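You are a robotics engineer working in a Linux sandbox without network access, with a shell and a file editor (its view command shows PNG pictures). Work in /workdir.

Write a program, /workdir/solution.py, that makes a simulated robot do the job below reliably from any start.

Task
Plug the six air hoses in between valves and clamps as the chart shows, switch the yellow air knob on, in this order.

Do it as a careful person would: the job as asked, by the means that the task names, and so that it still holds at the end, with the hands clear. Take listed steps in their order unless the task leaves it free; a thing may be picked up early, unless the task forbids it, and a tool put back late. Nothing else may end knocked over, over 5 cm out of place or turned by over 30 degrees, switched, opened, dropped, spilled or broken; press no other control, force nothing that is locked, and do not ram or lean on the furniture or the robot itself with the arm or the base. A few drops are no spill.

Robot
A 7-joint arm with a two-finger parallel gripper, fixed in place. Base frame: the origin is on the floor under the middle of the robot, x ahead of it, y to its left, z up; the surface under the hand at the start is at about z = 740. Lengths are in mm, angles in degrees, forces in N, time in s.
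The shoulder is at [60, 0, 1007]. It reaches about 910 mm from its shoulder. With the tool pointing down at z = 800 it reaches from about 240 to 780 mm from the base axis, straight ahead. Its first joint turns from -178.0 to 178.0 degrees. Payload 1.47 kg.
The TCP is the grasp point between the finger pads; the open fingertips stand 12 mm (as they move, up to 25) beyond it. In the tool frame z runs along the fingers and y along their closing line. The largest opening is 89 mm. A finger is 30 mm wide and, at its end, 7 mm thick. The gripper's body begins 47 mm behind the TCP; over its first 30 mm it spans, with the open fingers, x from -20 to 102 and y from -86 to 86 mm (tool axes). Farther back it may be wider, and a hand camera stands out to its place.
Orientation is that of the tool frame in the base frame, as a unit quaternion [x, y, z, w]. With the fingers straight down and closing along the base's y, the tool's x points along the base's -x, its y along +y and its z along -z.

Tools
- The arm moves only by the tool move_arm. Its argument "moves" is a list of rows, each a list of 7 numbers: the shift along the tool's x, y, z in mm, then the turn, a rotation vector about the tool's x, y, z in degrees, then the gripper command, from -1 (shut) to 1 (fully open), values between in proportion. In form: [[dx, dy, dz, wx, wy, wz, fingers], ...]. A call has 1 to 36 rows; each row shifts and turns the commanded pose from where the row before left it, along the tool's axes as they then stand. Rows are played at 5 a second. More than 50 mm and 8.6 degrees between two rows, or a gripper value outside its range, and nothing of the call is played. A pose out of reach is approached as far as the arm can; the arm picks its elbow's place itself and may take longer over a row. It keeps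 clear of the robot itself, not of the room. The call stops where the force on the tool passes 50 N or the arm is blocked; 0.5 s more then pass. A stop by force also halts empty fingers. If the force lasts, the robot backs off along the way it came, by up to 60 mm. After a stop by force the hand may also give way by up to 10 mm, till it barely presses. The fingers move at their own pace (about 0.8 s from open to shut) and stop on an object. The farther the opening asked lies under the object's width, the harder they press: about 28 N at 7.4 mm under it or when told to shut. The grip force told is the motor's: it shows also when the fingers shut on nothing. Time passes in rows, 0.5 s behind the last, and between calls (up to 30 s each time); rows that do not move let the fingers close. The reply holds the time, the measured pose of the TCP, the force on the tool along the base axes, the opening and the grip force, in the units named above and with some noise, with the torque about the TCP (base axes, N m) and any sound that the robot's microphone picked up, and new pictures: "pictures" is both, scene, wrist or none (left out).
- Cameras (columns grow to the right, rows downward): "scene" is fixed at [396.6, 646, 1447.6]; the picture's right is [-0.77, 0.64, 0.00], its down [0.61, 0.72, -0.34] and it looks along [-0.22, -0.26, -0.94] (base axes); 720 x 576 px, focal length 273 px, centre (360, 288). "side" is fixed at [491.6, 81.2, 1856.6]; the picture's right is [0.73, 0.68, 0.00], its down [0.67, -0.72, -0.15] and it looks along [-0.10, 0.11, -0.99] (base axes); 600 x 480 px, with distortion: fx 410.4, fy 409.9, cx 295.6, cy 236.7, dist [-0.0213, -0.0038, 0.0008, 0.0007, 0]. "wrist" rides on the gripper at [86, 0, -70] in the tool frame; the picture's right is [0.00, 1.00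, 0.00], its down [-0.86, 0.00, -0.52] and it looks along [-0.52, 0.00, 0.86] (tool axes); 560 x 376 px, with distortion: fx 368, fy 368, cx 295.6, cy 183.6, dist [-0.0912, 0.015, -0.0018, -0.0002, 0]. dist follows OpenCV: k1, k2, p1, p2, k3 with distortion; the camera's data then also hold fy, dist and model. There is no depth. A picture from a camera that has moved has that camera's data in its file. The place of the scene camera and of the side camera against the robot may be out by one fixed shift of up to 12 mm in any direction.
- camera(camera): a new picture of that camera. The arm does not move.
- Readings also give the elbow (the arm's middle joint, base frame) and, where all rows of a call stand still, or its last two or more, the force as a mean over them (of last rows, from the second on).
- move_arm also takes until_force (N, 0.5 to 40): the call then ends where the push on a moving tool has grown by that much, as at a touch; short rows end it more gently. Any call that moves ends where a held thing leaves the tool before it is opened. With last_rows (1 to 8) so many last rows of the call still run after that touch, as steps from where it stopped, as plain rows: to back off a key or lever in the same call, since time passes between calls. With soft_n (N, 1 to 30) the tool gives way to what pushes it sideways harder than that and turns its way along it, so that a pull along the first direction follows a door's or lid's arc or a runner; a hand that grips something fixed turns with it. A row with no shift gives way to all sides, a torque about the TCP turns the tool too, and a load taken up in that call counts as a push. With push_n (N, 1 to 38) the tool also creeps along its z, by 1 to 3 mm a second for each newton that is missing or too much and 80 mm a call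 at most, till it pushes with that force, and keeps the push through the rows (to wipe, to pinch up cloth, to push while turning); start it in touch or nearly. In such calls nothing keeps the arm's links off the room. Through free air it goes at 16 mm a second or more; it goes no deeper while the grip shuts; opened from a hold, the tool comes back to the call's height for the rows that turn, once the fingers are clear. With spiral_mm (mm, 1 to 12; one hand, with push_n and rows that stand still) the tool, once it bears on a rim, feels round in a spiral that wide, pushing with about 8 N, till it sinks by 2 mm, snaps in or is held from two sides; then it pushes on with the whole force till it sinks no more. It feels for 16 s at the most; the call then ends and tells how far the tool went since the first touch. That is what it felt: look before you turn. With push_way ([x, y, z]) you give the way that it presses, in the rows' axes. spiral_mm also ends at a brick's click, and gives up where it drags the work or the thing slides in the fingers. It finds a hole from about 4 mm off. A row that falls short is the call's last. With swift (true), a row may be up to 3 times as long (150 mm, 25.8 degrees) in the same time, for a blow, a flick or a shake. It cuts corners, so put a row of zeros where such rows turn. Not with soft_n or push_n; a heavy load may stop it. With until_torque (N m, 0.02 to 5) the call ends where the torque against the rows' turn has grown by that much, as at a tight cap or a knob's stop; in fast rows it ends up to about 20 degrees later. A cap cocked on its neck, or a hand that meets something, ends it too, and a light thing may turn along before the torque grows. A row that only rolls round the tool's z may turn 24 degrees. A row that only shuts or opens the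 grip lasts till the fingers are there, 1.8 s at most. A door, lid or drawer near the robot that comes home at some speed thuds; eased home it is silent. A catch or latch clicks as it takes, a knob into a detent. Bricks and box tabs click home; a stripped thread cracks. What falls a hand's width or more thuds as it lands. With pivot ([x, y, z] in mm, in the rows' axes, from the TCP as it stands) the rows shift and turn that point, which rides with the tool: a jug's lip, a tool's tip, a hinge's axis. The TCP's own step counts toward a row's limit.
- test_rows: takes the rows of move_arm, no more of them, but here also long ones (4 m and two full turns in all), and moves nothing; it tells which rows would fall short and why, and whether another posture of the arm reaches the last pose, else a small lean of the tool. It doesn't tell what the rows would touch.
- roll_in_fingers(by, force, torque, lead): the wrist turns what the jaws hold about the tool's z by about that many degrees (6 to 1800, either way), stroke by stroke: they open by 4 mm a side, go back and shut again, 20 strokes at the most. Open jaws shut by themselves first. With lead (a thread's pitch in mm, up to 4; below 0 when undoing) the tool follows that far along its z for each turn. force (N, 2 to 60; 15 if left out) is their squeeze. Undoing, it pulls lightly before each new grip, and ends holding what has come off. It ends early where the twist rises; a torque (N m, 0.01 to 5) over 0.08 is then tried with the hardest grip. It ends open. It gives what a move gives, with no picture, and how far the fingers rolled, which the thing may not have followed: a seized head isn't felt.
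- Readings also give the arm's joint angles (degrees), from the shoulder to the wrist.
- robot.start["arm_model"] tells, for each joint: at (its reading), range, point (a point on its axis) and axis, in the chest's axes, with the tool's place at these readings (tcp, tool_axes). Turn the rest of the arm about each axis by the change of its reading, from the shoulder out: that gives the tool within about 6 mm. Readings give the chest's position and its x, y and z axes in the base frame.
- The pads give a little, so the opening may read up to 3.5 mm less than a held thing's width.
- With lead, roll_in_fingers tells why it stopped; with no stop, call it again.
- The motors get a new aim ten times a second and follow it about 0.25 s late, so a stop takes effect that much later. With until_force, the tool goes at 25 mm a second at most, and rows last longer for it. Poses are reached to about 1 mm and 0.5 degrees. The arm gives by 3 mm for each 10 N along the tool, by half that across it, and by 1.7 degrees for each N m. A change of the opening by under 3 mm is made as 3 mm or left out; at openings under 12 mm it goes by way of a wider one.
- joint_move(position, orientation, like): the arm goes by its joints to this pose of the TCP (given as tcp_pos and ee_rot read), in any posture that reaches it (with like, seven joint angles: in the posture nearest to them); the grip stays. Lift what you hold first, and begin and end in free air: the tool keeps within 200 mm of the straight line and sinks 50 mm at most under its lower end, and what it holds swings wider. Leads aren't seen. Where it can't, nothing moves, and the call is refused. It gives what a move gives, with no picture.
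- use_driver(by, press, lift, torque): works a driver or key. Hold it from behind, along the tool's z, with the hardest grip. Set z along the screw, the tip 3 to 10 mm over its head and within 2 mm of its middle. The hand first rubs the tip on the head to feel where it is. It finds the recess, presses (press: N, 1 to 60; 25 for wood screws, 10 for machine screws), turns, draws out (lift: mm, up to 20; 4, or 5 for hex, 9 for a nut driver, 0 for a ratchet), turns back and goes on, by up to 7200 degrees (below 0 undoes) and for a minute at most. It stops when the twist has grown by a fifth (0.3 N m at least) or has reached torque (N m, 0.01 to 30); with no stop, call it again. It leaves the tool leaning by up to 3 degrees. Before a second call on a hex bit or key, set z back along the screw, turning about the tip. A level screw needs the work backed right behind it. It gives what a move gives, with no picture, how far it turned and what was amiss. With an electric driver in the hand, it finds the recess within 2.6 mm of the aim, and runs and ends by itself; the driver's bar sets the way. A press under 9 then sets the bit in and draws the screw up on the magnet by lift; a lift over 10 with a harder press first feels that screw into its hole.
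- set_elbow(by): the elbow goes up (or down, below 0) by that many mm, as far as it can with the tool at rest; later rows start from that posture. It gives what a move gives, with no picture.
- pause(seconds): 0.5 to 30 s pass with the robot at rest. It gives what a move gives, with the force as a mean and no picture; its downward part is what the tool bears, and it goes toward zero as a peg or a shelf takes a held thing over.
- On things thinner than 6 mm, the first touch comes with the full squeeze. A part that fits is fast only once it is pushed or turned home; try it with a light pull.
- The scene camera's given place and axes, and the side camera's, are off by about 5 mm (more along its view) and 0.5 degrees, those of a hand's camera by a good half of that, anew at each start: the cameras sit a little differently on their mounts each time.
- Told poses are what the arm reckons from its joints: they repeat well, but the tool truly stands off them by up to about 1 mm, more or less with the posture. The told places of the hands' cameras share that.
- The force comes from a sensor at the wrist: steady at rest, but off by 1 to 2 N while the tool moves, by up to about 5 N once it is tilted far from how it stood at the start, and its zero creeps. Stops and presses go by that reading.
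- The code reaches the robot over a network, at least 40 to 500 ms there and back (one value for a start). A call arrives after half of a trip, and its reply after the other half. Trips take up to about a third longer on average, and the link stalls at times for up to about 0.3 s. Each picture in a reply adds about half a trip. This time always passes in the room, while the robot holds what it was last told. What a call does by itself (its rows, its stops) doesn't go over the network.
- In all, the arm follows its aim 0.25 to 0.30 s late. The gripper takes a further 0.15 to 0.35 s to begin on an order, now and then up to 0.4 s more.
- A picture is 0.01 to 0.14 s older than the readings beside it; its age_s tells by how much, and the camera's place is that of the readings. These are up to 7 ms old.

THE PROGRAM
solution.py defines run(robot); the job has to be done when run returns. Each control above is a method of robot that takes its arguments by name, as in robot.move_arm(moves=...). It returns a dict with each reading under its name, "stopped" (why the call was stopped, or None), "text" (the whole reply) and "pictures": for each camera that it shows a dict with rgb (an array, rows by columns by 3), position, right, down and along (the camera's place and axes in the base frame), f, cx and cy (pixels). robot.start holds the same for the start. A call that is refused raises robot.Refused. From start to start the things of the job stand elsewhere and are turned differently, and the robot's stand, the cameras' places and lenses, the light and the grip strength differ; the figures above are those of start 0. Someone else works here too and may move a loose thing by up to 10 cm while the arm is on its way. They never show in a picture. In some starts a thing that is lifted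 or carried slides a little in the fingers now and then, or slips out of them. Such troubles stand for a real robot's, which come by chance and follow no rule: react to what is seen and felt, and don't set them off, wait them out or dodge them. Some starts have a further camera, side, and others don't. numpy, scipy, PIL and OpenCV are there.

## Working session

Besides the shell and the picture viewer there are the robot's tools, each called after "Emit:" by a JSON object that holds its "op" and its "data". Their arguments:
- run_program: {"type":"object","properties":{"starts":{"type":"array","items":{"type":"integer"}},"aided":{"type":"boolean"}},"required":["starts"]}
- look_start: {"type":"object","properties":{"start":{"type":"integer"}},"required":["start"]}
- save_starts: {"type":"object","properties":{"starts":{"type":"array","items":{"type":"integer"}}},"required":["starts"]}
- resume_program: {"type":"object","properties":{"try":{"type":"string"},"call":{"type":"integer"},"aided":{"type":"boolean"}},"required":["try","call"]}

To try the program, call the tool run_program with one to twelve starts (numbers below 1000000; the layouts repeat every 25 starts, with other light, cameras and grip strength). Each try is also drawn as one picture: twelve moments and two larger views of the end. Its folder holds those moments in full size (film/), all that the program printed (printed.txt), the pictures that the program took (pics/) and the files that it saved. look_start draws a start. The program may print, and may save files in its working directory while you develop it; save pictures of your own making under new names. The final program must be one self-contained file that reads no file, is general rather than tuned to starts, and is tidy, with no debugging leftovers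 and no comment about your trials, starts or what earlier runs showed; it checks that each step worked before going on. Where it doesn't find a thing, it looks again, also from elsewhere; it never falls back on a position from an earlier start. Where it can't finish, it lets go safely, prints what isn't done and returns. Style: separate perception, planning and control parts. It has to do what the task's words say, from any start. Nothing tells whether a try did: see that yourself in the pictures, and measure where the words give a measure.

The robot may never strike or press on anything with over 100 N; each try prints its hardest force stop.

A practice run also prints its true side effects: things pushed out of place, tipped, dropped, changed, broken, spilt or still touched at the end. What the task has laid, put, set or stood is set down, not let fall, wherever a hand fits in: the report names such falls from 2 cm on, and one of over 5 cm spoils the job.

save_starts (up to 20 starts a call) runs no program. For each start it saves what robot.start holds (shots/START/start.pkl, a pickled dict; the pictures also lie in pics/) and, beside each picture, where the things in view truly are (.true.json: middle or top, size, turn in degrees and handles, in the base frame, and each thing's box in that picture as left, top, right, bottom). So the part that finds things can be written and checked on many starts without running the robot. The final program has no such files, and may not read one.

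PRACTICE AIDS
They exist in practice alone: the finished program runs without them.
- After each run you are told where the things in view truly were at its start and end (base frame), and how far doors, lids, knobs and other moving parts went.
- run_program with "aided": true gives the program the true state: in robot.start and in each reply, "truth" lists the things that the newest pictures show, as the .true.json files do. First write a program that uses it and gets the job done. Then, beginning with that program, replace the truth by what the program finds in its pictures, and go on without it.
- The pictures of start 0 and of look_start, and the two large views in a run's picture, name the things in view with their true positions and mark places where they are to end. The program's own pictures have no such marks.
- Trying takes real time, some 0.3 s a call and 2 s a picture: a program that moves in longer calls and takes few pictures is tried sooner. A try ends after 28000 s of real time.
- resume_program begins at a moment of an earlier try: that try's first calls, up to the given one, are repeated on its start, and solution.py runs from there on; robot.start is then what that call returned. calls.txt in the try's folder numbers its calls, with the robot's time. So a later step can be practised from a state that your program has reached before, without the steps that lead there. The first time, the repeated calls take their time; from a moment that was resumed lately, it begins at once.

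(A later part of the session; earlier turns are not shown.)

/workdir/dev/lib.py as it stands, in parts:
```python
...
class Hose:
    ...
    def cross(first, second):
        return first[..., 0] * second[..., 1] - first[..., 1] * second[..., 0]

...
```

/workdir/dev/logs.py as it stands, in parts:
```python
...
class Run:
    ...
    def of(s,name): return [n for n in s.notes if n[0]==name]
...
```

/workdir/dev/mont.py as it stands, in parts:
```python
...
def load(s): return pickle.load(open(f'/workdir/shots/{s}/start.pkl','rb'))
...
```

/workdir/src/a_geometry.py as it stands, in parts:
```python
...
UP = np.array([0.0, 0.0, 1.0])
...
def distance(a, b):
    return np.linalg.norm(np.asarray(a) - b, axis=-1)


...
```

View /workdir/tmp/a.png

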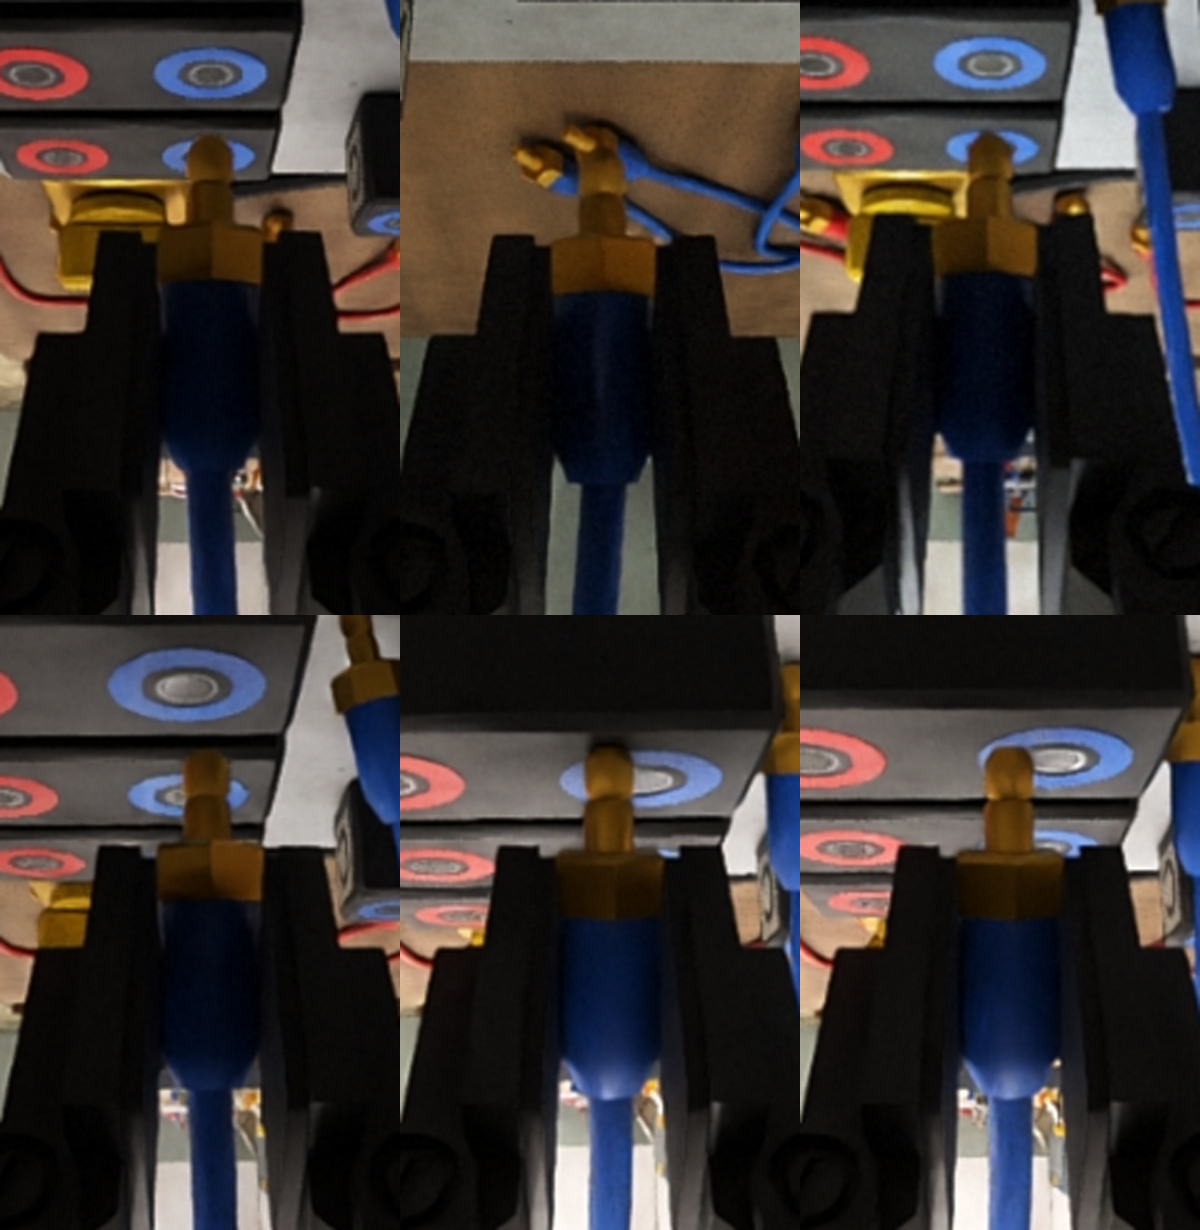

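```bash
cd /workdir/dev; python3 - <<'E'
from logs import *
import json, collections
T=collections.Counter(); 
for f in glob.glob('/workdir/shots/*/pics/000_scene.true.json')+glob.glob('/workdir/shots/*/*scene*.true.json'):
    d=json.load(open(f)); d=d if isinstance(d,list) else d.get('things',d)
    for t in d:
        if 'plug' in t['name']: T[(t['tilt'],t['centre'][2],tuple(t['foot_top_z']))]+=1
for k,v in sorted(T.items()): print(k,v)
# hover fits vs truth
for n in ('011_start0','011_start15','011_start17'):
    r=Run(n)
    for name,a,args,res,b in r.of('fit_plug'):
        c=args[0][0][1]; pl=res[0]
        tr=min((t for t in r.log[c][2]['truth'] if 'plug' in t['name']),key=lambda t:distance(t['centre'],pl.centre))
        d=pl.centre-tr['centre']; print(n,c,'along %.1f across %.1f z %.1f'%(d@pl.axis,d@np.cross(UP,pl.axis),d[2]),'fit %.2f'%res[1],tr['tilt'],'moved',distance(pl.centre,args[2].centre).round(1), r.P.p[2].round(1))
E
```

```text
(75, 749.0, (736.0, 762.0)) 2
(86, 749.0, (738.0, 760.0)) 2
(86, 749.0, (739.0, 759.0)) 7
(87, 749.0, (739.0, 759.0)) 4
(88, 749.0, (738.0, 759.0)) 7
(89, 749.0, (739.0, 758.0)) 1
(89, 749.0, (739.0, 759.0)) 2
(89, 749.0, (740.0, 758.0)) 2
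(90, 747.0, (740.0, 755.0)) 2
(90, 748.0, (739.0, 758.0)) 27
(90, 748.0, (740.0, 757.0)) 193
(91, 748.0, (738.0, 758.0)) 2
(91, 748.0, (739.0, 757.0)) 4
(91, 748.0, (739.0, 758.0)) 26
(91, 748.0, (740.0, 757.0)) 106
(92, 748.0, (738.0, 758.0)) 1
(92, 748.0, (739.0, 758.0)) 4
(94, 748.0, (738.0, 759.0)) 2
(98, 749.0, (738.0, 761.0)) 3
(98, 750.0, (737.0, 762.0)) 2
(98, 750.0, (738.0, 761.0)) 1
011_start0 13 along 0.7 across -0.1 z -0.4 fit 0.93 91 moved 0.8 -0.5
011_start15 13 along 1.5 across -0.4 z -0.1 fit 0.92 90 moved 0.8 -0.2
011_start15 28 along 1.5 across 0.3 z -0.1 fit 0.93 90 moved 0.6 -0.2
011_start17 13 along 0.9 across -0.1 z -0.3 fit 0.92 91 moved 2.3 -0.4
```

```bash
cd /workdir; ls; ls dev src; wc -l src/*.py; cat src/a_geometry.py src/b_views.py
```

```text
__pycache__
dev
pics
runs
shots
solution.py
src
start0
tmp
dev:
base.py
boxes.py
calib.py
coarse.pkl
coarse.py
ctx.py
e1.py
e2.py
e3.py
e4.py
ex.py
fake.py
feas.py
grid.py
grip.py
kin.py
kinl.py
lib.py
logs.py
mk.sh
mont.py
mont2.py
off0.pkl
prof.py
rect.py
resume.py
stats.py
survey.py
t1.py
t2.py
t3.py
t4.py
t5.py
t6.py
tap.py
tri.py
x1.py
x2.py

src:
a_geometry.py
b_views.py
c_things.py
d_postures.py
e_plans.py
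f_control.py
g_job.py
  284 src/a_geometry.py
  189 src/b_views.py
  310 src/c_things.py
  216 src/d_postures.py
  340 src/e_plans.py
  121 src/f_control.py
  271 src/g_job.py
 1731 total
"""Plug six air hoses in between valves and clamps as the chart shows, then turn the air on.

Lengths are in mm, angles in degrees, forces in N. The file has five parts: the known shapes of
robot and panel, perception, planning, control, and the job itself.
"""
import itertools
from dataclasses import dataclass
from functools import cached_property, lru_cache

import cv2
import numpy as np
from scipy.optimize import least_squares
from scipy.spatial.transform import Rotation

# =================================================================================================
# Shapes and kinematics
# =================================================================================================

UP = np.array([0.0, 0.0, 1.0])
BENCH_Z = 740.0

# The panel's frame: u runs from the valves to the clamps, v to the left, z is the base frame's.
VALVES = {"1": 48.0, "2": 0.0, "3": -48.0}
CLAMPS = {"A": 112.0, "B": 0.0, "C": -112.0}
PORTS = {(name, colour): np.array([u, v, 791.3])
         for name, v in VALVES.items() for colour, u in (("red", -70.0), ("blue", -32.0))}
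PORTS.update({(name, colour): np.array([u, v, 790.0])
              for name, v in CLAMPS.items() for colour, u in (("red", 103.0), ("blue", 33.0))})
KNOB = np.array([-62.0, -130.0, 806.0])

# Solid parts as (u from, u to, v from, v to, z from, z to).
KNOB_HANDLE = (-82, -42, -150, -110, 770, 807)
PANEL_PARTS = [(-118, 172, -170, 170, 700, 750), (-90, -12, -76, 76, 700, 764),
               (-86, -38, -154, -106, 700, 777), (-68, -56, -106, -76, 700, 768),
               (-70, 260, -188, -170, 700, 751)]
for _v in VALVES.values():
    PANEL_PARTS += [(-89, -13, _v - 20, _v + 20, 700, 791), (-113, -89, _v - 12, _v + 12, 700, 783)]
for _v in CLAMPS.values():
    PANEL_PARTS += [(18, 118, _v - 18, _v + 18, 700, 790), (118, 140, _v - 6, _v + 6, 700, 777),
                    (136, 153, _v - 7, _v + 7, 700, 819), (136, 178, _v - 7, _v + 7, 804, 819)]
BENCH_FRONT = -212.0

# Parts of the panel that share a colour with the plugs.
PAINTED = {colour: [(u - 15, u + 15, v - 15, v + 15, z - 1, z + 1)
                    for (_, tint), (u, v, z) in PORTS.items() if tint == colour]
           for colour in ("red", "blue")}
PAINTED["red"] += [(132, 182, v - 11, v + 11, 762, 823) for v in CLAMPS.values()]
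PAINTED["brass"] = [(-90, -34, -158, -102, 748, 810), (-71, -53, -106, -74, 752, 772)]

# A plug from hose to tip: (station from, station to, radius, whether it is brass).
PLUG_PARTS = [(-40.0, -23.0, 3.0, False), (-23.0, -18.5, 5.3, False), (-18.5, 1.0, 7.0, False),
              (1.0, 9.0, 7.5, True), (9.0, 21.0, 3.3, True), (21.0, 23.0, 2.2, True)]
PLUG_TIP = 23.0
PLUG_WIDTH = 14.4
SEATED_HEIGHT = 8.0
LYING_Z = BENCH_Z + 8.0
HOSE_RADIUS = 3.0
HOSE_LENGTH = 378.0
# How far a resting hose turns in each of 30 steps from a plug to the top of its bend.
HOSE_BENDS = np.interp(np.arange(30), [12, 19, 23, 29], [0.0, 1.2, 11.0, 11.5])

FULL_GAP = 88.7
LENS_PLACE = np.array([86.0, 0.0, -70.0])
LENS_AXES = np.array([[0.0, 1.0, 0.0], [-0.856, 0.0, -0.517], [-0.517, 0.0, 0.856]])

SHOULDER = np.array([60.0, 0.0, 1007.0])
MAST = np.array([-99.0, 174.0])
LINK_TWIST = np.radians([0, -90, 90, 90, 90, 90, -90])
LINK_A = np.array([0, 0, 0, 52.5, 77.5, 0, 76.0])
LINK_D = np.array([0, 0, 293.0, 0, 342.5, 0, 247.0])
JOINT_SIGN = np.array([1, 1, 1, -1, 1, 1, 1])
JOINT_ZERO = np.array([0, 0, 0, 180, 0, 0, 0])
JOINT_RANGE = np.array([[-175.0, 175], [-116, 118], [-175, 175], [-3, 181], [-175, 175],
                        [-95, 178], [-175, 175]])


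def unit(v):
    v = np.asarray(v, float)
    return v / (np.linalg.norm(v, axis=-1, keepdims=True) + 1e-12)


def distance(a, b):
    return np.linalg.norm(np.asarray(a) - b, axis=-1)


def segment_points(a, b, count):
    shares = np.linspace(0, 1, count)[:, None]
    return a[..., None, :] + shares * (b - a)[..., None, :]


def heading(angle):
    return np.array([np.cos(np.radians(angle)), np.sin(np.radians(angle)), 0.0])


def bearing(v):
    return np.degrees(np.arctan2(v[..., 1], v[..., 0]))


def wrapped(angle):
    return (angle + 180.0) % 360.0 - 180.0


def angle_between(a, b):
    return np.degrees(np.arccos(np.clip(np.sum(unit(a) * unit(b), axis=-1), -1, 1)))


def turn(axis, angle):
    return Rotation.from_rotvec(unit(axis) * np.radians(angle)).as_matrix()


def across(axis, upward=UP):
    """Two unit vectors square to an axis and to each other, the first also square to upward."""
    first = unit(np.cross(axis, upward if abs(axis @ upward) < 0.99 else np.roll(upward, 1)))
    return first, np.cross(axis, first)


@dataclass
class Pose:
    """A place and the axes (columns) of the tool or of the panel, in the base frame."""
    p: np.ndarray
    R: np.ndarray

    def shifted(self, by):
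        return Pose(self.p + by, self.R)

    def raised(self, by):
        return self.shifted(by * UP)

    def turned(self, R, about):
        return Pose(about + R @ (self.p - about), R @ self.R)

    def to_world(self, points):
        return np.asarray(points) @ self.R.T + self.p

    def to_local(self, points):
        return (np.asarray(points) - self.p) @ self.R

    def turn_to(self, other):
        return Rotation.from_matrix(other.R @ self.R.T).as_rotvec(degrees=True)

    def towards(self, other, share):
        part = Rotation.from_rotvec(share * self.turn_to(other), degrees=True).as_matrix()
        return Pose(self.p + share * (other.p - self.p), part @ self.R)


@dataclass
class Plug:
    """A plug's middle and its axis, which points to the tip."""
    centre: np.ndarray
    axis: np.ndarray

    def at(self, station):
        return self.centre + np.multiply.outer(station, self.axis)

    def to_world(self, pose):
        return Plug(pose.to_world(self.centre), pose.R @ self.axis)

    def to_local(self, pose):
        return Plug(pose.to_local(self.centre), self.axis @ pose.R)


def fingertip_z(gap):
    return -30.0 + np.sqrt(55.0 ** 2 - (gap / 2 - 8.85) ** 2)


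def finger_boxes(gap):
    """Pad and shank of both fingers as (x from, x to, y from, y to, z from, z to), tool frame."""
    y, z = gap / 2, fingertip_z(gap)
    one = [(-15, 15, y, y + 7, z - 19, z), (-15, 15, y, y + 13, z - 42, z - 19)]
    return one + [(a, b, -d, -c, e, f) for a, b, c, d, e, f in one]


def body_boxes(gap):
    """Knuckles, housing, the block on its back, the camera and its strut, tool frame."""
    y, z = gap / 2, fingertip_z(gap)
    return [(-15, 15, y, y + 28, -62, z - 42), (-15, 15, -y - 28, -y, -62, z - 42),
            (-12, 12, -y - 46, y + 46, -90, -45), (-24, 24, -48, 48, -85, -47),
            (-37, 37, -50, 50, -185, -85), (-59, -30, -22, 22, -127, -85),
            (74, 107, -21, 21, -100, -64), (35, 80, -7, 7, -130, -90)]


def box_distance(points, boxes):
    """Signed distance of each point to the nearest box."""
    boxes = np.asarray(boxes, float)
    best = np.full(points.shape[:-1], np.inf)
    for low, high in zip(boxes[:, 0::2], boxes[:, 1::2]):
        d = np.maximum(low - points, points - high)
        outside = np.sqrt(np.sum(np.maximum(d, 0) ** 2, axis=-1))
        best = np.minimum(best, outside + np.minimum(d.max(axis=-1), 0))
    return best


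def box_range(frame, boxes, eye, rays):
    """How far each ray goes from the eye till it meets one of a frame's boxes."""
    boxes, ways = np.asarray(boxes, float), (rays @ frame.R)[:, None] + 1e-9
    low, high = ((boxes[:, k::2] - frame.to_local(eye)) / ways for k in (0, 1))
    enter, leave = np.minimum(low, high).max(axis=-1), np.maximum(low, high).min(axis=-1)
    return np.where((enter < leave) & (leave > 0), enter, np.inf).min(axis=-1)


def box_points(boxes, spacing):
    """A lattice of points on the faces of boxes."""
    points = []
    for box in boxes:
        ticks = [np.linspace(a, b, int(np.ceil((b - a) / spacing)) + 1)
                 for a, b in zip(box[0::2], box[1::2])]
        lattice = np.stack(np.meshgrid(*ticks), axis=-1).reshape(-1, 3)
        points.append(lattice[box_distance(lattice, [box]) > -1e-6])
    return np.vstack(points)


def link_turn(joint, angle):
    c, s, one = np.cos(angle), np.sin(angle), np.ones_like(angle)
    ct, st = np.cos(LINK_TWIST[joint]), np.sin(LINK_TWIST[joint])
    rows = [c, -s, 0 * one, s * ct, c * ct, -st * one, s * st, c * st, ct * one]
    return np.stack(rows, axis=-1).reshape(np.shape(angle) + (3, 3))


def link_frames(q):
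    """Origins and axes of the seven links for joint angles q; the last link is the tool."""
    q = np.radians(np.asarray(q, float) * JOINT_SIGN + JOINT_ZERO)
    p, R = SHOULDER, np.broadcast_to(np.eye(3), q.shape[:-1] + (3, 3))
    origins, axes = [], []
    for joint in range(7):
        p = p + R[..., 0] * LINK_A[joint]
        R = R @ link_turn(joint, q[..., joint])
        p = p + R[..., 2] * LINK_D[joint]
        origins.append(p)
        axes.append(R)
    return np.stack(origins, axis=-2), np.stack(axes, axis=-3)


def joint_margin(q):
    return np.minimum(q - JOINT_RANGE[:, 0], JOINT_RANGE[:, 1] - q).min(axis=-1)


def inverse_kinematics(pose):
    """Joint angles that reach a pose, for a sweep of the last joint."""
    q7 = np.radians(np.arange(-170.0, 171.0, 2.5))
    R6 = pose.R @ np.swapaxes(link_turn(6, q7), -1, -2)
    wrist = pose.p - pose.R[:, 2] * LINK_D[6] - R6[..., 0] * LINK_A[6]
    shoulder = np.einsum("nji,nj->ni", R6, SHOULDER - wrist)
    upper, fore = np.hypot(LINK_A[3], LINK_D[2]), np.hypot(LINK_A[4], LINK_D[4])
    with np.errstate(invalid="ignore", divide="ignore"):
        bend = np.arccos((upper ** 2 + fore ** 2 - np.sum(shoulder ** 2, 1)) / (2 * upper * fore))
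        q4 = bend - np.arctan2(LINK_A[3], LINK_D[2]) - np.arctan2(LINK_A[4], LINK_D[4])
        radial = -LINK_A[3] * np.cos(q4) - LINK_D[2] * np.sin(q4) - LINK_A[4]
        axial = -LINK_A[3] * np.sin(q4) + LINK_D[2] * np.cos(q4) - LINK_D[4]
        roll = np.arcsin(shoulder[:, 2] / radial)
    found = []
    for q5 in (roll, np.pi - roll):
        q6 = np.arctan2(axial, radial * np.cos(q5)) - np.arctan2(shoulder[:, 1], shoulder[:, 0])
        R3 = R6 @ np.swapaxes(link_turn(3, q4) @ link_turn(4, q5) @ link_turn(5, q6), -1, -2)
        for side in (1, -1):
            q1 = np.arctan2(side * R3[:, 1, 2], side * R3[:, 0, 2])
            q2 = side * np.arccos(np.clip(R3[:, 2, 2], -1, 1))
            q3 = np.arctan2(side * R3[:, 2, 1], -side * R3[:, 2, 0])
            found.append(np.column_stack([q1, q2, q3, q4, q5, q6, q7]))
    q = np.degrees(np.vstack(found))
    q = wrapped((q[np.isfinite(q).all(axis=1)] - JOINT_ZERO) * JOINT_SIGN)
    return q[joint_margin(q) > 5]


def track(q, poses):
    """Follow poses from each of the postures q with the least joint motion.

    Returns the joint angles (pose, posture, joint) and which postures never fell short.
    """
    q, trail = np.array(q, float), []
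    kept = np.ones(len(q), bool)
    for pose in poses:
        for _ in range(3):
            origins, axes = link_frames(q)
            miss = Rotation.from_matrix(pose.R @ np.swapaxes(axes[:, 6], 1, 2)).as_rotvec()
            error = np.hstack([pose.p - origins[:, 6], 200 * miss])
            spin = axes[..., 2] * JOINT_SIGN[:, None]
            jacobian = np.concatenate([np.cross(spin, origins[:, 6:] - origins), 200 * spin], 2)
            normal = np.swapaxes(jacobian, 1, 2) @ jacobian + 25 * np.eye(6)
            q = q + np.degrees(jacobian @ np.linalg.solve(normal, error[..., None]))[..., 0]
        kept &= (np.linalg.norm(error, axis=1) < 2) & (joint_margin(q) > 5)
        trail.append(q)
    return np.array(trail), kept



# =================================================================================================
# Perception
# =================================================================================================


def ramp(values, low, high):
    return np.clip((values - low) / (high - low), 0, 1)


class View:
    """A picture, its camera, and the hand that may hide part of it."""

    def __init__(self, picture, hand=None, gap=FULL_GAP):
        self.rgb = np.asarray(picture["rgb"], np.float32)
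        self.size = np.array(self.rgb.shape[1::-1])
        self.focal = np.array([picture["f"], picture.get("fy", picture["f"])], float)
        self.centre = np.array([picture["cx"], picture["cy"]], float)
        self.distortion = np.array(picture.get("dist", np.zeros(5)), float)
        axes = np.column_stack([picture["right"], picture["down"], picture["along"]])
        self.told = Pose(np.array(picture["position"], float),
                         Rotation.from_matrix(axes).as_matrix())
        self.hand, self.gap = hand, gap
        self.correct(np.zeros(6), np.ones(3))

    def mounted(self, mount):
        twist = Rotation.from_rotvec(mount[3:], degrees=True).as_matrix()
        return Pose(self.told.to_world(mount[:3]), self.told.R @ twist)

    def correct(self, mount, white):
        """Allow for how the camera sits on its mount and for its colour cast."""
        self.eye = self.mounted(mount)
        r, g, b = np.moveaxis(np.log(self.rgb / white.astype(np.float32) + 8), -1, 0)
        self.maps = {"red": ramp(r - np.maximum(g, b), 0.55, 0.95),
                     "blue": ramp(b - r, 0.2, 0.6) * ramp(b - g, 0.05, 0.25),
                     "brass": ramp(g - b, 0.62, 0.95) * ramp(r - g, 0.7, 0.5)}

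    def project(self, points, eye=None):
        local = (eye or self.eye).to_local(points)
        depth = np.maximum(local[..., 2], 1e-3)
        x, y = np.clip(local[..., 0] / depth, -2, 2), np.clip(local[..., 1] / depth, -2, 2)
        k1, k2, p1, p2, k3 = self.distortion
        r2 = x * x + y * y
        radial = 1 + r2 * (k1 + r2 * (k2 + r2 * k3))
        bent = [x * radial + 2 * p1 * x * y + p2 * (r2 + 2 * x * x),
                y * radial + 2 * p2 * x * y + p1 * (r2 + 2 * y * y)]
        pixels = np.stack(bent, axis=-1) * self.focal + self.centre
        return np.where((r2 < 4)[..., None], pixels, -1e3)

    def rays(self, pixels):
        matrix = np.eye(3)
        matrix[[0, 1], [0, 1]], matrix[:2, 2] = self.focal, self.centre
        flat = cv2.undistortPoints(np.reshape(pixels, (-1, 1, 2)).astype(float), matrix,
                                   self.distortion)[:, 0]
        return unit(np.column_stack([flat, np.ones(len(flat))]) @ self.eye.R.T)

    def sample(self, image, points):
        """What an image holds where these points show, and zero outside it."""
        pixels = self.project(points).astype(np.float32).reshape(-1, 2)
        padded = np.pad(pixels, ((0, -len(pixels) % 1024 + 1024), (0, 0))).reshape(-1, 1024, 2)
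        values = cv2.remap(image, padded, None, cv2.INTER_LINEAR)
        shape = image.shape[2:]
        return values.reshape((-1,) + shape)[:len(pixels)].reshape(np.shape(points)[:-1] + shape)

    def outline(self, frame, boxes):
        """The mask of the pixels that boxes cover."""
        mask = np.zeros(self.rgb.shape[:2], np.uint8)
        for box in boxes:
            pixels = self.project(frame.to_world(box_points([box], 12)))
            pixels = pixels[pixels[:, 0] > -1e3]
            if len(pixels) > 2:
                cv2.fillConvexPoly(mask, cv2.convexHull(np.round(pixels).astype(np.int32)), 1)
        return mask

    @cached_property
    def unhidden(self):
        """One where the fingers hide nothing."""
        if self.hand is None:
            return np.ones(self.rgb.shape[:2], np.float32)
        boxes = finger_boxes(self.gap) + body_boxes(self.gap)[:2]
        return 1 - cv2.dilate(self.outline(self.hand, boxes), np.ones((7, 7))).astype(np.float32)


def level_grid(frame, us, vs, z):
    u, v = np.meshgrid(us, vs)
    return frame.to_world(np.stack([u, v, np.full_like(u, z)], axis=-1))


def panel_frame(x, y, z, yaw):
    return Pose(np.array([x, y, z], float), turn(UP, yaw))


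def guess_panel(view):
    """Where the pattern of port rings and knob fits a picture best: (score, panel frame)."""
    cell, rim = 4.0, 45
    xs, ys = np.arange(-100, 1100, cell), np.arange(-900, 900, cell)
    grid = level_grid(panel_frame(0, 0, 0, 0), xs, ys, 791.0)
    spots = {}
    for colour, image in view.maps.items():
        flat = view.sample(image, grid)
        spot = cv2.GaussianBlur(flat, (0, 0), 2.0) - cv2.GaussianBlur(flat, (0, 0), 7.0)
        spots[colour] = np.tanh(spot / 0.25)
    marks = [(colour, place) for (_, colour), place in PORTS.items()] + 3 * [("brass", KNOB)]
    best = (-np.inf, None)
    for yaw in np.arange(-180, 180, 3.0):
        score = 0
        for colour, place in marks:
            dx, dy = np.round(turn(UP, yaw) @ place / cell)[:2].astype(int)
            score = score + spots[colour][rim + dy:dy - rim, rim + dx:dx - rim]
        row, column = np.unravel_index(score.argmax(), score.shape)
        if score[row, column] > best[0]:
            best = (score[row, column], panel_frame(xs[column + rim], ys[row + rim], 0, yaw))
    return best


def find_ring(view, place, colour, reach=10.0):
    """The pixel at the middle of the port ring that is expected near a place, or None."""
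    cell, half = 0.5, 32
    ticks = np.arange(-half - reach / cell, half + reach / cell + 1) * cell
    patch = view.sample(view.rgb, level_grid(Pose(place, np.eye(3)), ticks, ticks, 0.0))
    tint = (patch[..., 0] - patch[..., 2]) * (1 if colour == "red" else -1)
    radius = np.hypot(*np.mgrid[-half:half + 1, -half:half + 1]) * cell
    ring = cv2.GaussianBlur(((radius > 6.2) & (radius < 12.4)).astype(np.float32), (0, 0), 1.2)
    match = cv2.matchTemplate(tint, ring, cv2.TM_CCOEFF_NORMED)
    peak = np.array(np.unravel_index(match.argmax(), match.shape))
    if match.max() < 0.88 or peak.min() < 1 or peak.max() > len(match) - 2:
        return None
    row, column = peak
    lines = np.array([match[row, column - 1:column + 2], match[row - 1:row + 2, column]])
    fraction = 0.5 * (lines[:, 0] - lines[:, 2]) / (lines @ [1, -2, 1])
    return view.project(place + np.append((peak[::-1] + fraction) * cell - reach, 0))


def find_rings(view, panel):
    """Pairs of a port's place in the panel and its pixel."""
    found = [(place, find_ring(view, panel.to_world(place), colour))
             for (_, colour), place in PORTS.items()]
    return [(place, pixel) for place, pixel in found if pixel is not None]


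def fit_panel(views, panel):
    """The panel's frame and the wrist camera's error on its mount, from the port rings."""
    sightings = [(view, *map(np.array, zip(*rings)))
                 for view in views if (rings := find_rings(view, panel))]

    def misfit(x):
        frame = panel_frame(*x[:4])
        misses = [(view.project(frame.to_world(places), view.mounted(x[4:])) - pixels).ravel()
                  for view, places, pixels in sightings]
        return np.concatenate(misses + [x[2:3] / 2, x[4:7] / 5, x[7:] / 0.5])

    first = np.r_[panel.p, bearing(panel.R[:, 0]), np.zeros(6)]
    x = least_squares(misfit, first, loss="soft_l1").x
    return panel_frame(*x[:4]), x[4:]


def plate_white(view, panel):
    """The camera's colour cast, from the grey plate."""
    plate = level_grid(panel, np.arange(20.0, 150, 5), np.r_[-70.0:-40:5, 45.0:75:5], 750.0)
    seen = view.sample(view.rgb, plate)[view.sample(view.unhidden, plate) > 0.9]
    white = np.median(seen, axis=0) if len(seen) else np.ones(3)
    return white / white.mean()


def read_chart(view, panel):
    """Which clamp each valve feeds, by the chart's straight blue lines; None if it is unclear."""
    v, z = np.meshgrid(np.arange(420.0, -260, -1), np.arange(740.0, 1040))
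    face = panel.to_world(np.stack([215 + 0.36 * (z - BENCH_Z), v, z], axis=-1))
    blue, red = (view.sample(view.maps[colour], face) for colour in ("blue", "red"))
    disc = cv2.getStructuringElement(cv2.MORPH_ELLIPSE, (9, 9))
    blobs = cv2.morphologyEx((blue > 0.4).astype(np.uint8), cv2.MORPH_OPEN, disc)
    _, _, stats, dots = cv2.connectedComponentsWithStats(blobs)
    paper = cv2.blur(view.sample(view.rgb, face).min(axis=-1), (45, 45))
    bright = paper[dots[1:, 1].astype(int), dots[1:, 0].astype(int)] > 0.45 * paper.max()
    dots = dots[1:][bright & (stats[1:, 4] > 80) & (stats[1:, 4] < 450)]
    if len(dots) != 6:
        return None
    dots = dots[np.argsort(dots[:, 1])]
    valves, clamps = (row[np.argsort(row[:, 0])] for row in (dots[:3], dots[3:]))
    tint = view.sample(np.log(view.rgb[..., 2] + 8) - np.log(view.rgb[..., 0] + 8), face)
    thin = cv2.morphologyEx(tint, cv2.MORPH_TOPHAT, disc)
    ink = cv2.dilate(np.maximum.reduce([ramp(thin, 0.1, 0.3), blue, 0.6 * red]), np.ones((3, 3)))
    lines = np.round(segment_points(valves[:, None], clamps[None], 60)).astype(int)
    drawn = ink[lines[..., 1], lines[..., 0]].mean(axis=-1)
    order = max(itertools.permutations(range(3)), key=lambda o: drawn[range(3), o].sum())
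    if drawn[range(3), order].min() < 0.8:
        return None
    return {valve: list(CLAMPS)[k] for valve, k in zip(VALVES, order)}
```

```bash
cd /workdir; cat src/c_things.py
```

```text
# Marks by which a plug is known: (station, offset across, what shows there, weight).
PLUG_MARKS = ([(5, side, "brass", 1.0) for side in (-4.5, 0, 4.5)]
              + [(13, 0, "brass", 1.5), (19, 0, "brass", 1.0), (-9, 0, "brass", -2.0),
                 (29, 0, "brass", -1.0), (17, -8, "brass", -1.0), (17, 8, "brass", -1.0)]
              + [(s, side, "hose", 0.7) for s in (-4, -10, -16) for side in (-4.5, 0, 4.5)]
              + [(-27, 0, "hose", 0.7), (-36, 0, "hose", 0.7), (6, 0, "hose", -1.0),
                 (-32, -8, "hose", -0.5), (-32, 8, "hose", -0.5)])


def plug_likeness(view, colour, centres, axes):
    """How much the picture looks like a plug at each of these centres and axes, up to 1."""
    sideways = unit(np.cross(axes, centres - view.eye.p))
    nearer = np.cross(axes, sideways)
    score = 0
    for station, offset, what, weight in PLUG_MARKS:
        radius = sum(part[2] for part in PLUG_PARTS if part[0] <= station < part[1])
        bulge = np.sqrt(max(radius ** 2 - offset ** 2, 0))
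        marks = centres + station * axes + offset * sideways + bulge * nearer
        score = score + weight * view.sample(view.maps[colour if what == "hose" else what], marks)
    return score / sum(max(mark[3], 0) for mark in PLUG_MARKS)


def plug_image(eye, rays, plug, softness):
    """The shares of brass and of hose colour that a plug gives along rays from the eye."""
    lean = rays @ plug.axis
    slant = np.sqrt(np.maximum(1 - lean ** 2, 1e-4))
    towards = plug.centre - eye
    miss = np.abs(np.cross(rays, plug.axis) @ towards) / slant
    station = (lean * (rays @ towards) - towards @ plug.axis) / slant ** 2
    brass, hose = np.zeros(len(rays)), np.zeros(len(rays))
    for first, last, radius, is_brass in PLUG_PARTS[::-1 if lean.mean() > 0 else 1]:
        bulge = np.sqrt(np.maximum(radius ** 2 - miss ** 2, 0)) * np.abs(lean)
        beyond = (np.abs(station - (first + last) / 2) - (last - first) / 2) * slant - bulge
        cover = ramp(np.maximum(miss - radius, beyond), softness, -softness)
        hidden = cover * (ramp(miss, radius + softness, radius - softness) > 0)
        brass = np.maximum(brass, cover) if is_brass else brass * (1 - hidden)
        hose = hose * (1 - hidden) if is_brass else np.maximum(hose, cover)
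    return brass, hose


def plug_patch(view, colour, plug, panel):
    """Rays round a plug in a picture, what they show, and whether that says anything of it."""
    ends = view.project(plug.at(np.array([-30.0, 22.0])))
    scale = view.focal[0] / distance(plug.centre, view.eye.p)
    mask = np.zeros(view.rgb.shape[:2], np.uint8)
    cv2.line(mask, *map(tuple, np.round(ends).astype(int).tolist()), 1, max(int(24 * scale), 3))
    rows, columns = np.nonzero(mask * view.unhidden)
    stride = max(int(scale / 1.2), 1)
    picked = (rows % stride == 0) & (columns % stride == 0)
    rows, columns = rows[picked], columns[picked]
    if len(rows) < 20:
        return None
    rays = view.rays(np.column_stack([columns, rows]))
    reach = distance(plug.centre, view.eye.p)
    free = box_range(panel, PANEL_PARTS, view.eye.p, rays) > reach - 8
    return rays, [(view.maps[what][rows, columns],
                   free & ~np.isfinite(box_range(panel, PAINTED[what], view.eye.p, rays)))
                  for what in ("brass", colour)], max(1.2 / scale, 0.8)


def fit_plug(views, colour, plug, panel, firmness=(0.02, 0.02, 0.02, 0.01, 0.01), frame=np.eye(3)):
    """Refine a plug by its outline in pictures; returns it and how well it fits, up to 1.

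    The plug is held to its first place along the frame's axes, and to its first axis sideways and
    upwards, with the given firmness.
    """
    swing = np.array(across(plug.axis, frame[:, 2]))

    def moved(x):
        return Plug(plug.centre + frame @ x[:3], unit(plug.axis + np.radians(x[3:]) @ swing))

    def pairs(x, blur):
        return [(shown[usable], seen[usable]) for view, (rays, layers, softness) in patches
                for shown, (seen, usable) in zip(
                    plug_image(view.eye.p, rays, moved(x), softness * blur), layers)]

    def misfit(x, blur):
        return np.concatenate([shown - seen for shown, seen in pairs(x, blur)] + [x * firmness])

    x = np.zeros(5)
    for blur in (2.5, 1.0):
        patches = [(view, patch) for view in views
                   if (patch := plug_patch(view, colour, moved(x), panel))]
        if not patches:
            return plug, 0.0
        x = least_squares(misfit, x, args=(blur,), diff_step=None, x_scale=1.0, max_nfev=12,
                          ftol=1e-4).x
    shown, seen = (np.concatenate(side) for side in zip(*pairs(x, 1.0)))
    return moved(x), float(np.minimum(shown, seen).sum() / (shown.sum() + 20))


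def pinched(plug):
    """A plug in the tool's frame, once the pads have centred it."""
    return Plug(plug.centre * [1, 0, 1], unit(plug.axis * [1, 0, 1]))


def fit_held_plug(view, colour, grip, panel):
    """How a plug lies in the fingers, and how well that fits the picture."""
    sight = unit(grip.centre - LENS_PLACE)
    frame = view.hand.R @ np.column_stack([sight, np.cross([0, 1, 0], sight), [0, 1, 0]])
    plug, fit = fit_plug([view], colour, grip.to_world(view.hand), panel, (2, 0.05, 2, 1, 2), frame)
    return plug.to_local(view.hand), fit


def distinct(centres, axes, scores, least, most):
    """The best of many guesses at plugs, none of which overlaps a better one."""
    stations, found = np.linspace(-14, 14, 8), []
    spines = centres[:, None] + stations[:, None] * axes[:, None]
    left = np.nonzero(scores > least)[0]
    while len(left) and len(found) < most:
        best = left[scores[left].argmax()]
        found.append(Plug(centres[best], axes[best]))
        left = left[distance(spines[left, :, None], spines[best]).min(axis=(1, 2)) > 7]
    return found


def bright_pixels(image, stride):
    rows, columns = np.nonzero(image[::stride, ::stride] > 0.6)
    return np.column_stack([columns, rows]) * stride


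def find_lying_plugs(view, colour, panel):
    """The plugs of a colour that lie on the bench."""
    pixels = bright_pixels(view.maps["brass"], max(int(500 / (view.eye.p[2] - BENCH_Z)), 1))
    if not len(pixels):
        return []
    rays = view.rays(pixels)
    collars = view.eye.p + rays * ((panel.p[2] + LYING_Z - view.eye.p[2]) / rays[:, 2:])
    local = panel.to_local(collars)
    collars = collars[(rays[:, 2] < 0) & (local[:, 0] > BENCH_FRONT - 20)
                      & (box_distance(local, PAINTED["brass"]) > 15)][:3000]
    ways = np.array([heading(angle) for angle in range(0, 360, 5)])
    axes = np.tile(ways, (len(collars), 1))
    centres = np.repeat(collars, len(ways), axis=0) - 5 * axes
    return distinct(centres, axes, plug_likeness(view, colour, centres, axes), 0.6, 8)


def collar_places(views, panel, seated):
    """Places where two pictures show brass that is neither the knob nor a seated plug."""
    known = PAINTED["brass"] + [(u - 7, u + 7, v - 7, v + 7, z, z + 7)
                                for u, v, z in (PORTS[port] for port in seated)]
    strange = [view.maps["brass"] * (1 - view.outline(panel, known)).astype(np.float32)
               for view in views]
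    heights = panel.p[2] + np.arange(LYING_Z - 2, 1000, 2.0)
    places = [np.empty((0, 3))]
    for (view, brass), (other, its_brass) in itertools.combinations(zip(views, strange), 2):
        pixels = bright_pixels(brass, 2)
        if len(pixels):
            rays = view.rays(pixels[::len(pixels) // 2000 + 1])[:, None]
            points = view.eye.p + rays * (heights[:, None] - view.eye.p[2]) / rays[..., 2:]
            places.append(points[other.sample(its_brass, points) > 0.6])
    places = np.unique(np.round(np.vstack(places) / 3), axis=0) * 3
    return places[box_distance(panel.to_local(places), PANEL_PARTS) > 2]


def find_loose_plugs(views, colour, panel, seated):
    """The plugs of a colour that are in no port, from pictures taken from different sides."""
    collars = collar_places(views, panel, seated)
    collars = collars[::len(collars) // 1500 + 1]
    ways = np.array([np.sin(tilt) * heading(angle) - np.cos(tilt) * UP
                     for tilt in np.radians(np.arange(0.1, 140, 10))
                     for angle in np.arange(0, 360, 10 / np.sin(tilt))])
    axes = np.tile(ways, (len(collars), 1))
    centres = np.repeat(collars, len(ways), axis=0) - 5 * axes
    coloured = sum(view.sample(view.maps[colour], centres - 15 * axes) > 0.5 for view in views) > 1
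    if not coloured.any():
        return []
    centres, axes = centres[coloured], axes[coloured]
    scores = np.sort([plug_likeness(view, colour, centres, axes) for view in views], axis=0)
    fits = [fit_plug(views, colour, guess, panel)
            for guess in distinct(centres, axes, scores[-2:].mean(axis=0), 0.5, 4)]
    return [plug for plug, fit in sorted(fits, key=lambda pair: -pair[1]) if fit > 0.55]


def knob_angle(view, panel):
    """Where the knob's mark points in the panel's frame (0 is off, 90 on); None if it is hidden."""
    angles = np.arange(-180, 180, 2)
    marks = np.array([[KNOB + radius * heading(angle) + offset * heading(angle + 90)
                       for radius in range(7, 17) for offset in (-3.6, 0, 3.6)]
                      for angle in angles])
    shine = np.log(view.sample(view.rgb, panel.to_world(marks))[..., 0] + 8)
    left, middle, right = np.median(shine.reshape(len(angles), -1, 3), axis=1).T
    contrast = cv2.blur(np.minimum(left, right) - middle, (1, 3))[:, 0]
    return float(angles[contrast.argmax()]) if contrast.max() > 0.1 else None


@dataclass
class Hose:
    """A hose on the bench: its plugs and its middle line from the first to the second."""
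    plugs: tuple
    line: np.ndarray
    crossed: list = ()

    def reversed(self):
        return Hose(self.plugs[::-1], self.line[::-1],
                    [(len(self.line) - 1 - place, above) for place, above in self.crossed])

    @property
    def side(self):
        """1 where the other leg belongs on the left, looking along the first plug; else -1."""
        turns = wrapped(np.diff(bearing(np.diff(self.line, axis=0))))
        return -1 if turns.sum() > 0 else 1

    @property
    def untwisted(self):
        """Whether it lies as an open U, so that it is known how it will hang."""
        half = len(self.line) // 2
        return distance(self.line[:half - 6, None], self.line[half + 6:]).min() > 18


def hose_ridges(view, colour):
    """An image that is brightest along the middle of hoses, and middling behind the fingers."""
    shine = view.rgb[..., 0 if colour == "red" else 2]
    solid = view.maps[colour] > 0.9
    level = np.percentile(shine[solid], 70) if solid.any() else 255.0
    ridges = cv2.GaussianBlur(view.maps[colour] * np.minimum(shine / level, 1), (0, 0), 1.0)
    return np.where(view.unhidden > 0, ridges, 0.45).astype(np.float32)


def trace_leg(view, ridges, plug, height, sense):
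    """Likely courses of a hose from a plug to the top of its bend: (scores, lines, bearings)."""
    step = HOSE_LENGTH / 2 / len(HOSE_BENDS)
    lines = np.append(plug.at(-PLUG_TIP)[:2], height)[None, None]
    bearings, scores = np.array([bearing(-plug.axis)]), np.zeros(1)
    choices = np.array([-20, -12, -7, -3.5, -1.5, 0, 1.5, 3.5, 7, 12, 20])
    for k, usual in enumerate(sense * HOSE_BENDS):
        parent = np.repeat(np.arange(len(lines)), len(choices))
        extra = np.tile(choices, len(lines))
        onward = bearings[parent] + usual + extra
        way = np.column_stack([np.cos(np.radians(onward)), np.sin(np.radians(onward)), 0 * extra])
        place = lines[parent, -1] + step * way
        total = (scores[parent] + view.sample(ridges, place)
                 + view.sample(ridges, place - step / 2 * way)
                 - (0.015 if k > 1 else 0.002) * np.abs(extra) * np.minimum(np.abs(extra), 10))
        order = np.argsort(-total)[:1500]
        cells = np.round(place[order, :2] / 1.5) @ [1e6, 1e3] + np.round(onward[order] / 4)
        best = order[np.sort(np.unique(cells, return_index=True)[1])[:250]]
        lines = np.concatenate([lines[parent[best]], place[best, None]], axis=1)
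        bearings, scores = onward[best], total[best]
    return scores, lines, bearings


def join_legs(leg, other):
    """The best whole line from two sets of legs that bend towards each other, and its score."""
    (worth, lines, ways), (other_worth, other_lines, other_ways) = leg, other
    apart = distance(lines[:, None, -1], other_lines[:, -1])
    kink = np.abs(wrapped(ways[:, None] - other_ways + 180))
    total = (worth[:, None] + other_worth - 0.6 * np.maximum(apart - 5, 0)
             - 0.1 * np.maximum(kink - 15, 0))
    a, b = np.unravel_index(total.argmax(), total.shape)
    top = (lines[a, -1] + other_lines[b, -1]) / 2
    return total[a, b], np.vstack([lines[a, :-1], top, other_lines[b, -2::-1]])


def trace_hoses(view, colour, plugs, panel):
    """Pair plugs by following their hoses to where they meet."""
    ridges, height = hose_ridges(view, colour), panel.p[2] + BENCH_Z + 4
    legs = [{sense: trace_leg(view, ridges, plug, height, sense) for sense in (1, -1)}
            for plug in plugs]
    joined = {(i, j): max((join_legs(legs[i][sense], legs[j][-sense]) for sense in (1, -1)),
                          key=lambda join: join[0])
              for i, j in itertools.combinations(range(len(plugs)), 2)}
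    sets = [pairs for count in range(4) for pairs in itertools.combinations(joined, count)
            if len(set(sum(pairs, ()))) == 2 * count]
    best = max(sets, key=lambda pairs: sum(joined[pair][0] - 55 for pair in pairs))
    return [Hose((plugs[i], plugs[j]), joined[i, j][1]) for i, j in best]


def crossings(hose, other):
    """Where two hoses cross, as fractional places in the lines of each."""
    a, b = hose.line[:-1, None, :2], other.line[None, :-1, :2]
    da, db = np.diff(hose.line, axis=0)[:, None, :2], np.diff(other.line, axis=0)[None, :, :2]

    def cross(first, second):
        return first[..., 0] * second[..., 1] - first[..., 1] * second[..., 0]

    s, t = cross(b - a, db) / (cross(da, db) + 1e-9), cross(b - a, da) / (cross(da, db) + 1e-9)
    return [(i + s[i, j], j + t[i, j])
            for i, j in zip(*np.nonzero((s >= 0) & (s < 1) & (t >= 0) & (t < 1)))]


def along_line(line, places):
    return np.stack([np.interp(places, np.arange(len(line)), part) for part in line.T], axis=-1)


def shading_break(view, colour, hose, place):
    """How sharply the shading changes along a hose near a place; the upper hose's does not."""
    points = along_line(hose.line, place + np.linspace(-2.2, 2.2, 41)) + 3 * UP
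    sideways = np.cross(unit(np.gradient(points, axis=0)), UP)
    band = points[:, None] + sideways[:, None] * np.linspace(-1.5, 1.5, 5)[:, None]
    shine = np.log(view.sample(view.rgb, band)[..., 0 if colour == "red" else 2] + 5)
    return float(np.abs(shine[4:] - shine[:-4]).mean())


def crossings_of(view, colour, hose, hoses):
    """Where others cross a hose: (place in its line, how clearly it lies on top, or below 0 not)."""
    return [(place, np.log(shading_break(view, colour, other, its)
                           / shading_break(view, colour, hose, place)))
            for other in hoses if other is not hose for place, its in crossings(hose, other)]


def find_hoses(view, colour, panel):
    """The hoses of a colour on the bench, and all plugs seen there."""
    plugs = find_lying_plugs(view, colour, panel)
    hoses = trace_hoses(view, colour, plugs, panel)
    for hose in hoses:
        hose.crossed = crossings_of(view, colour, hose, hoses)
    return hoses, plugs
```

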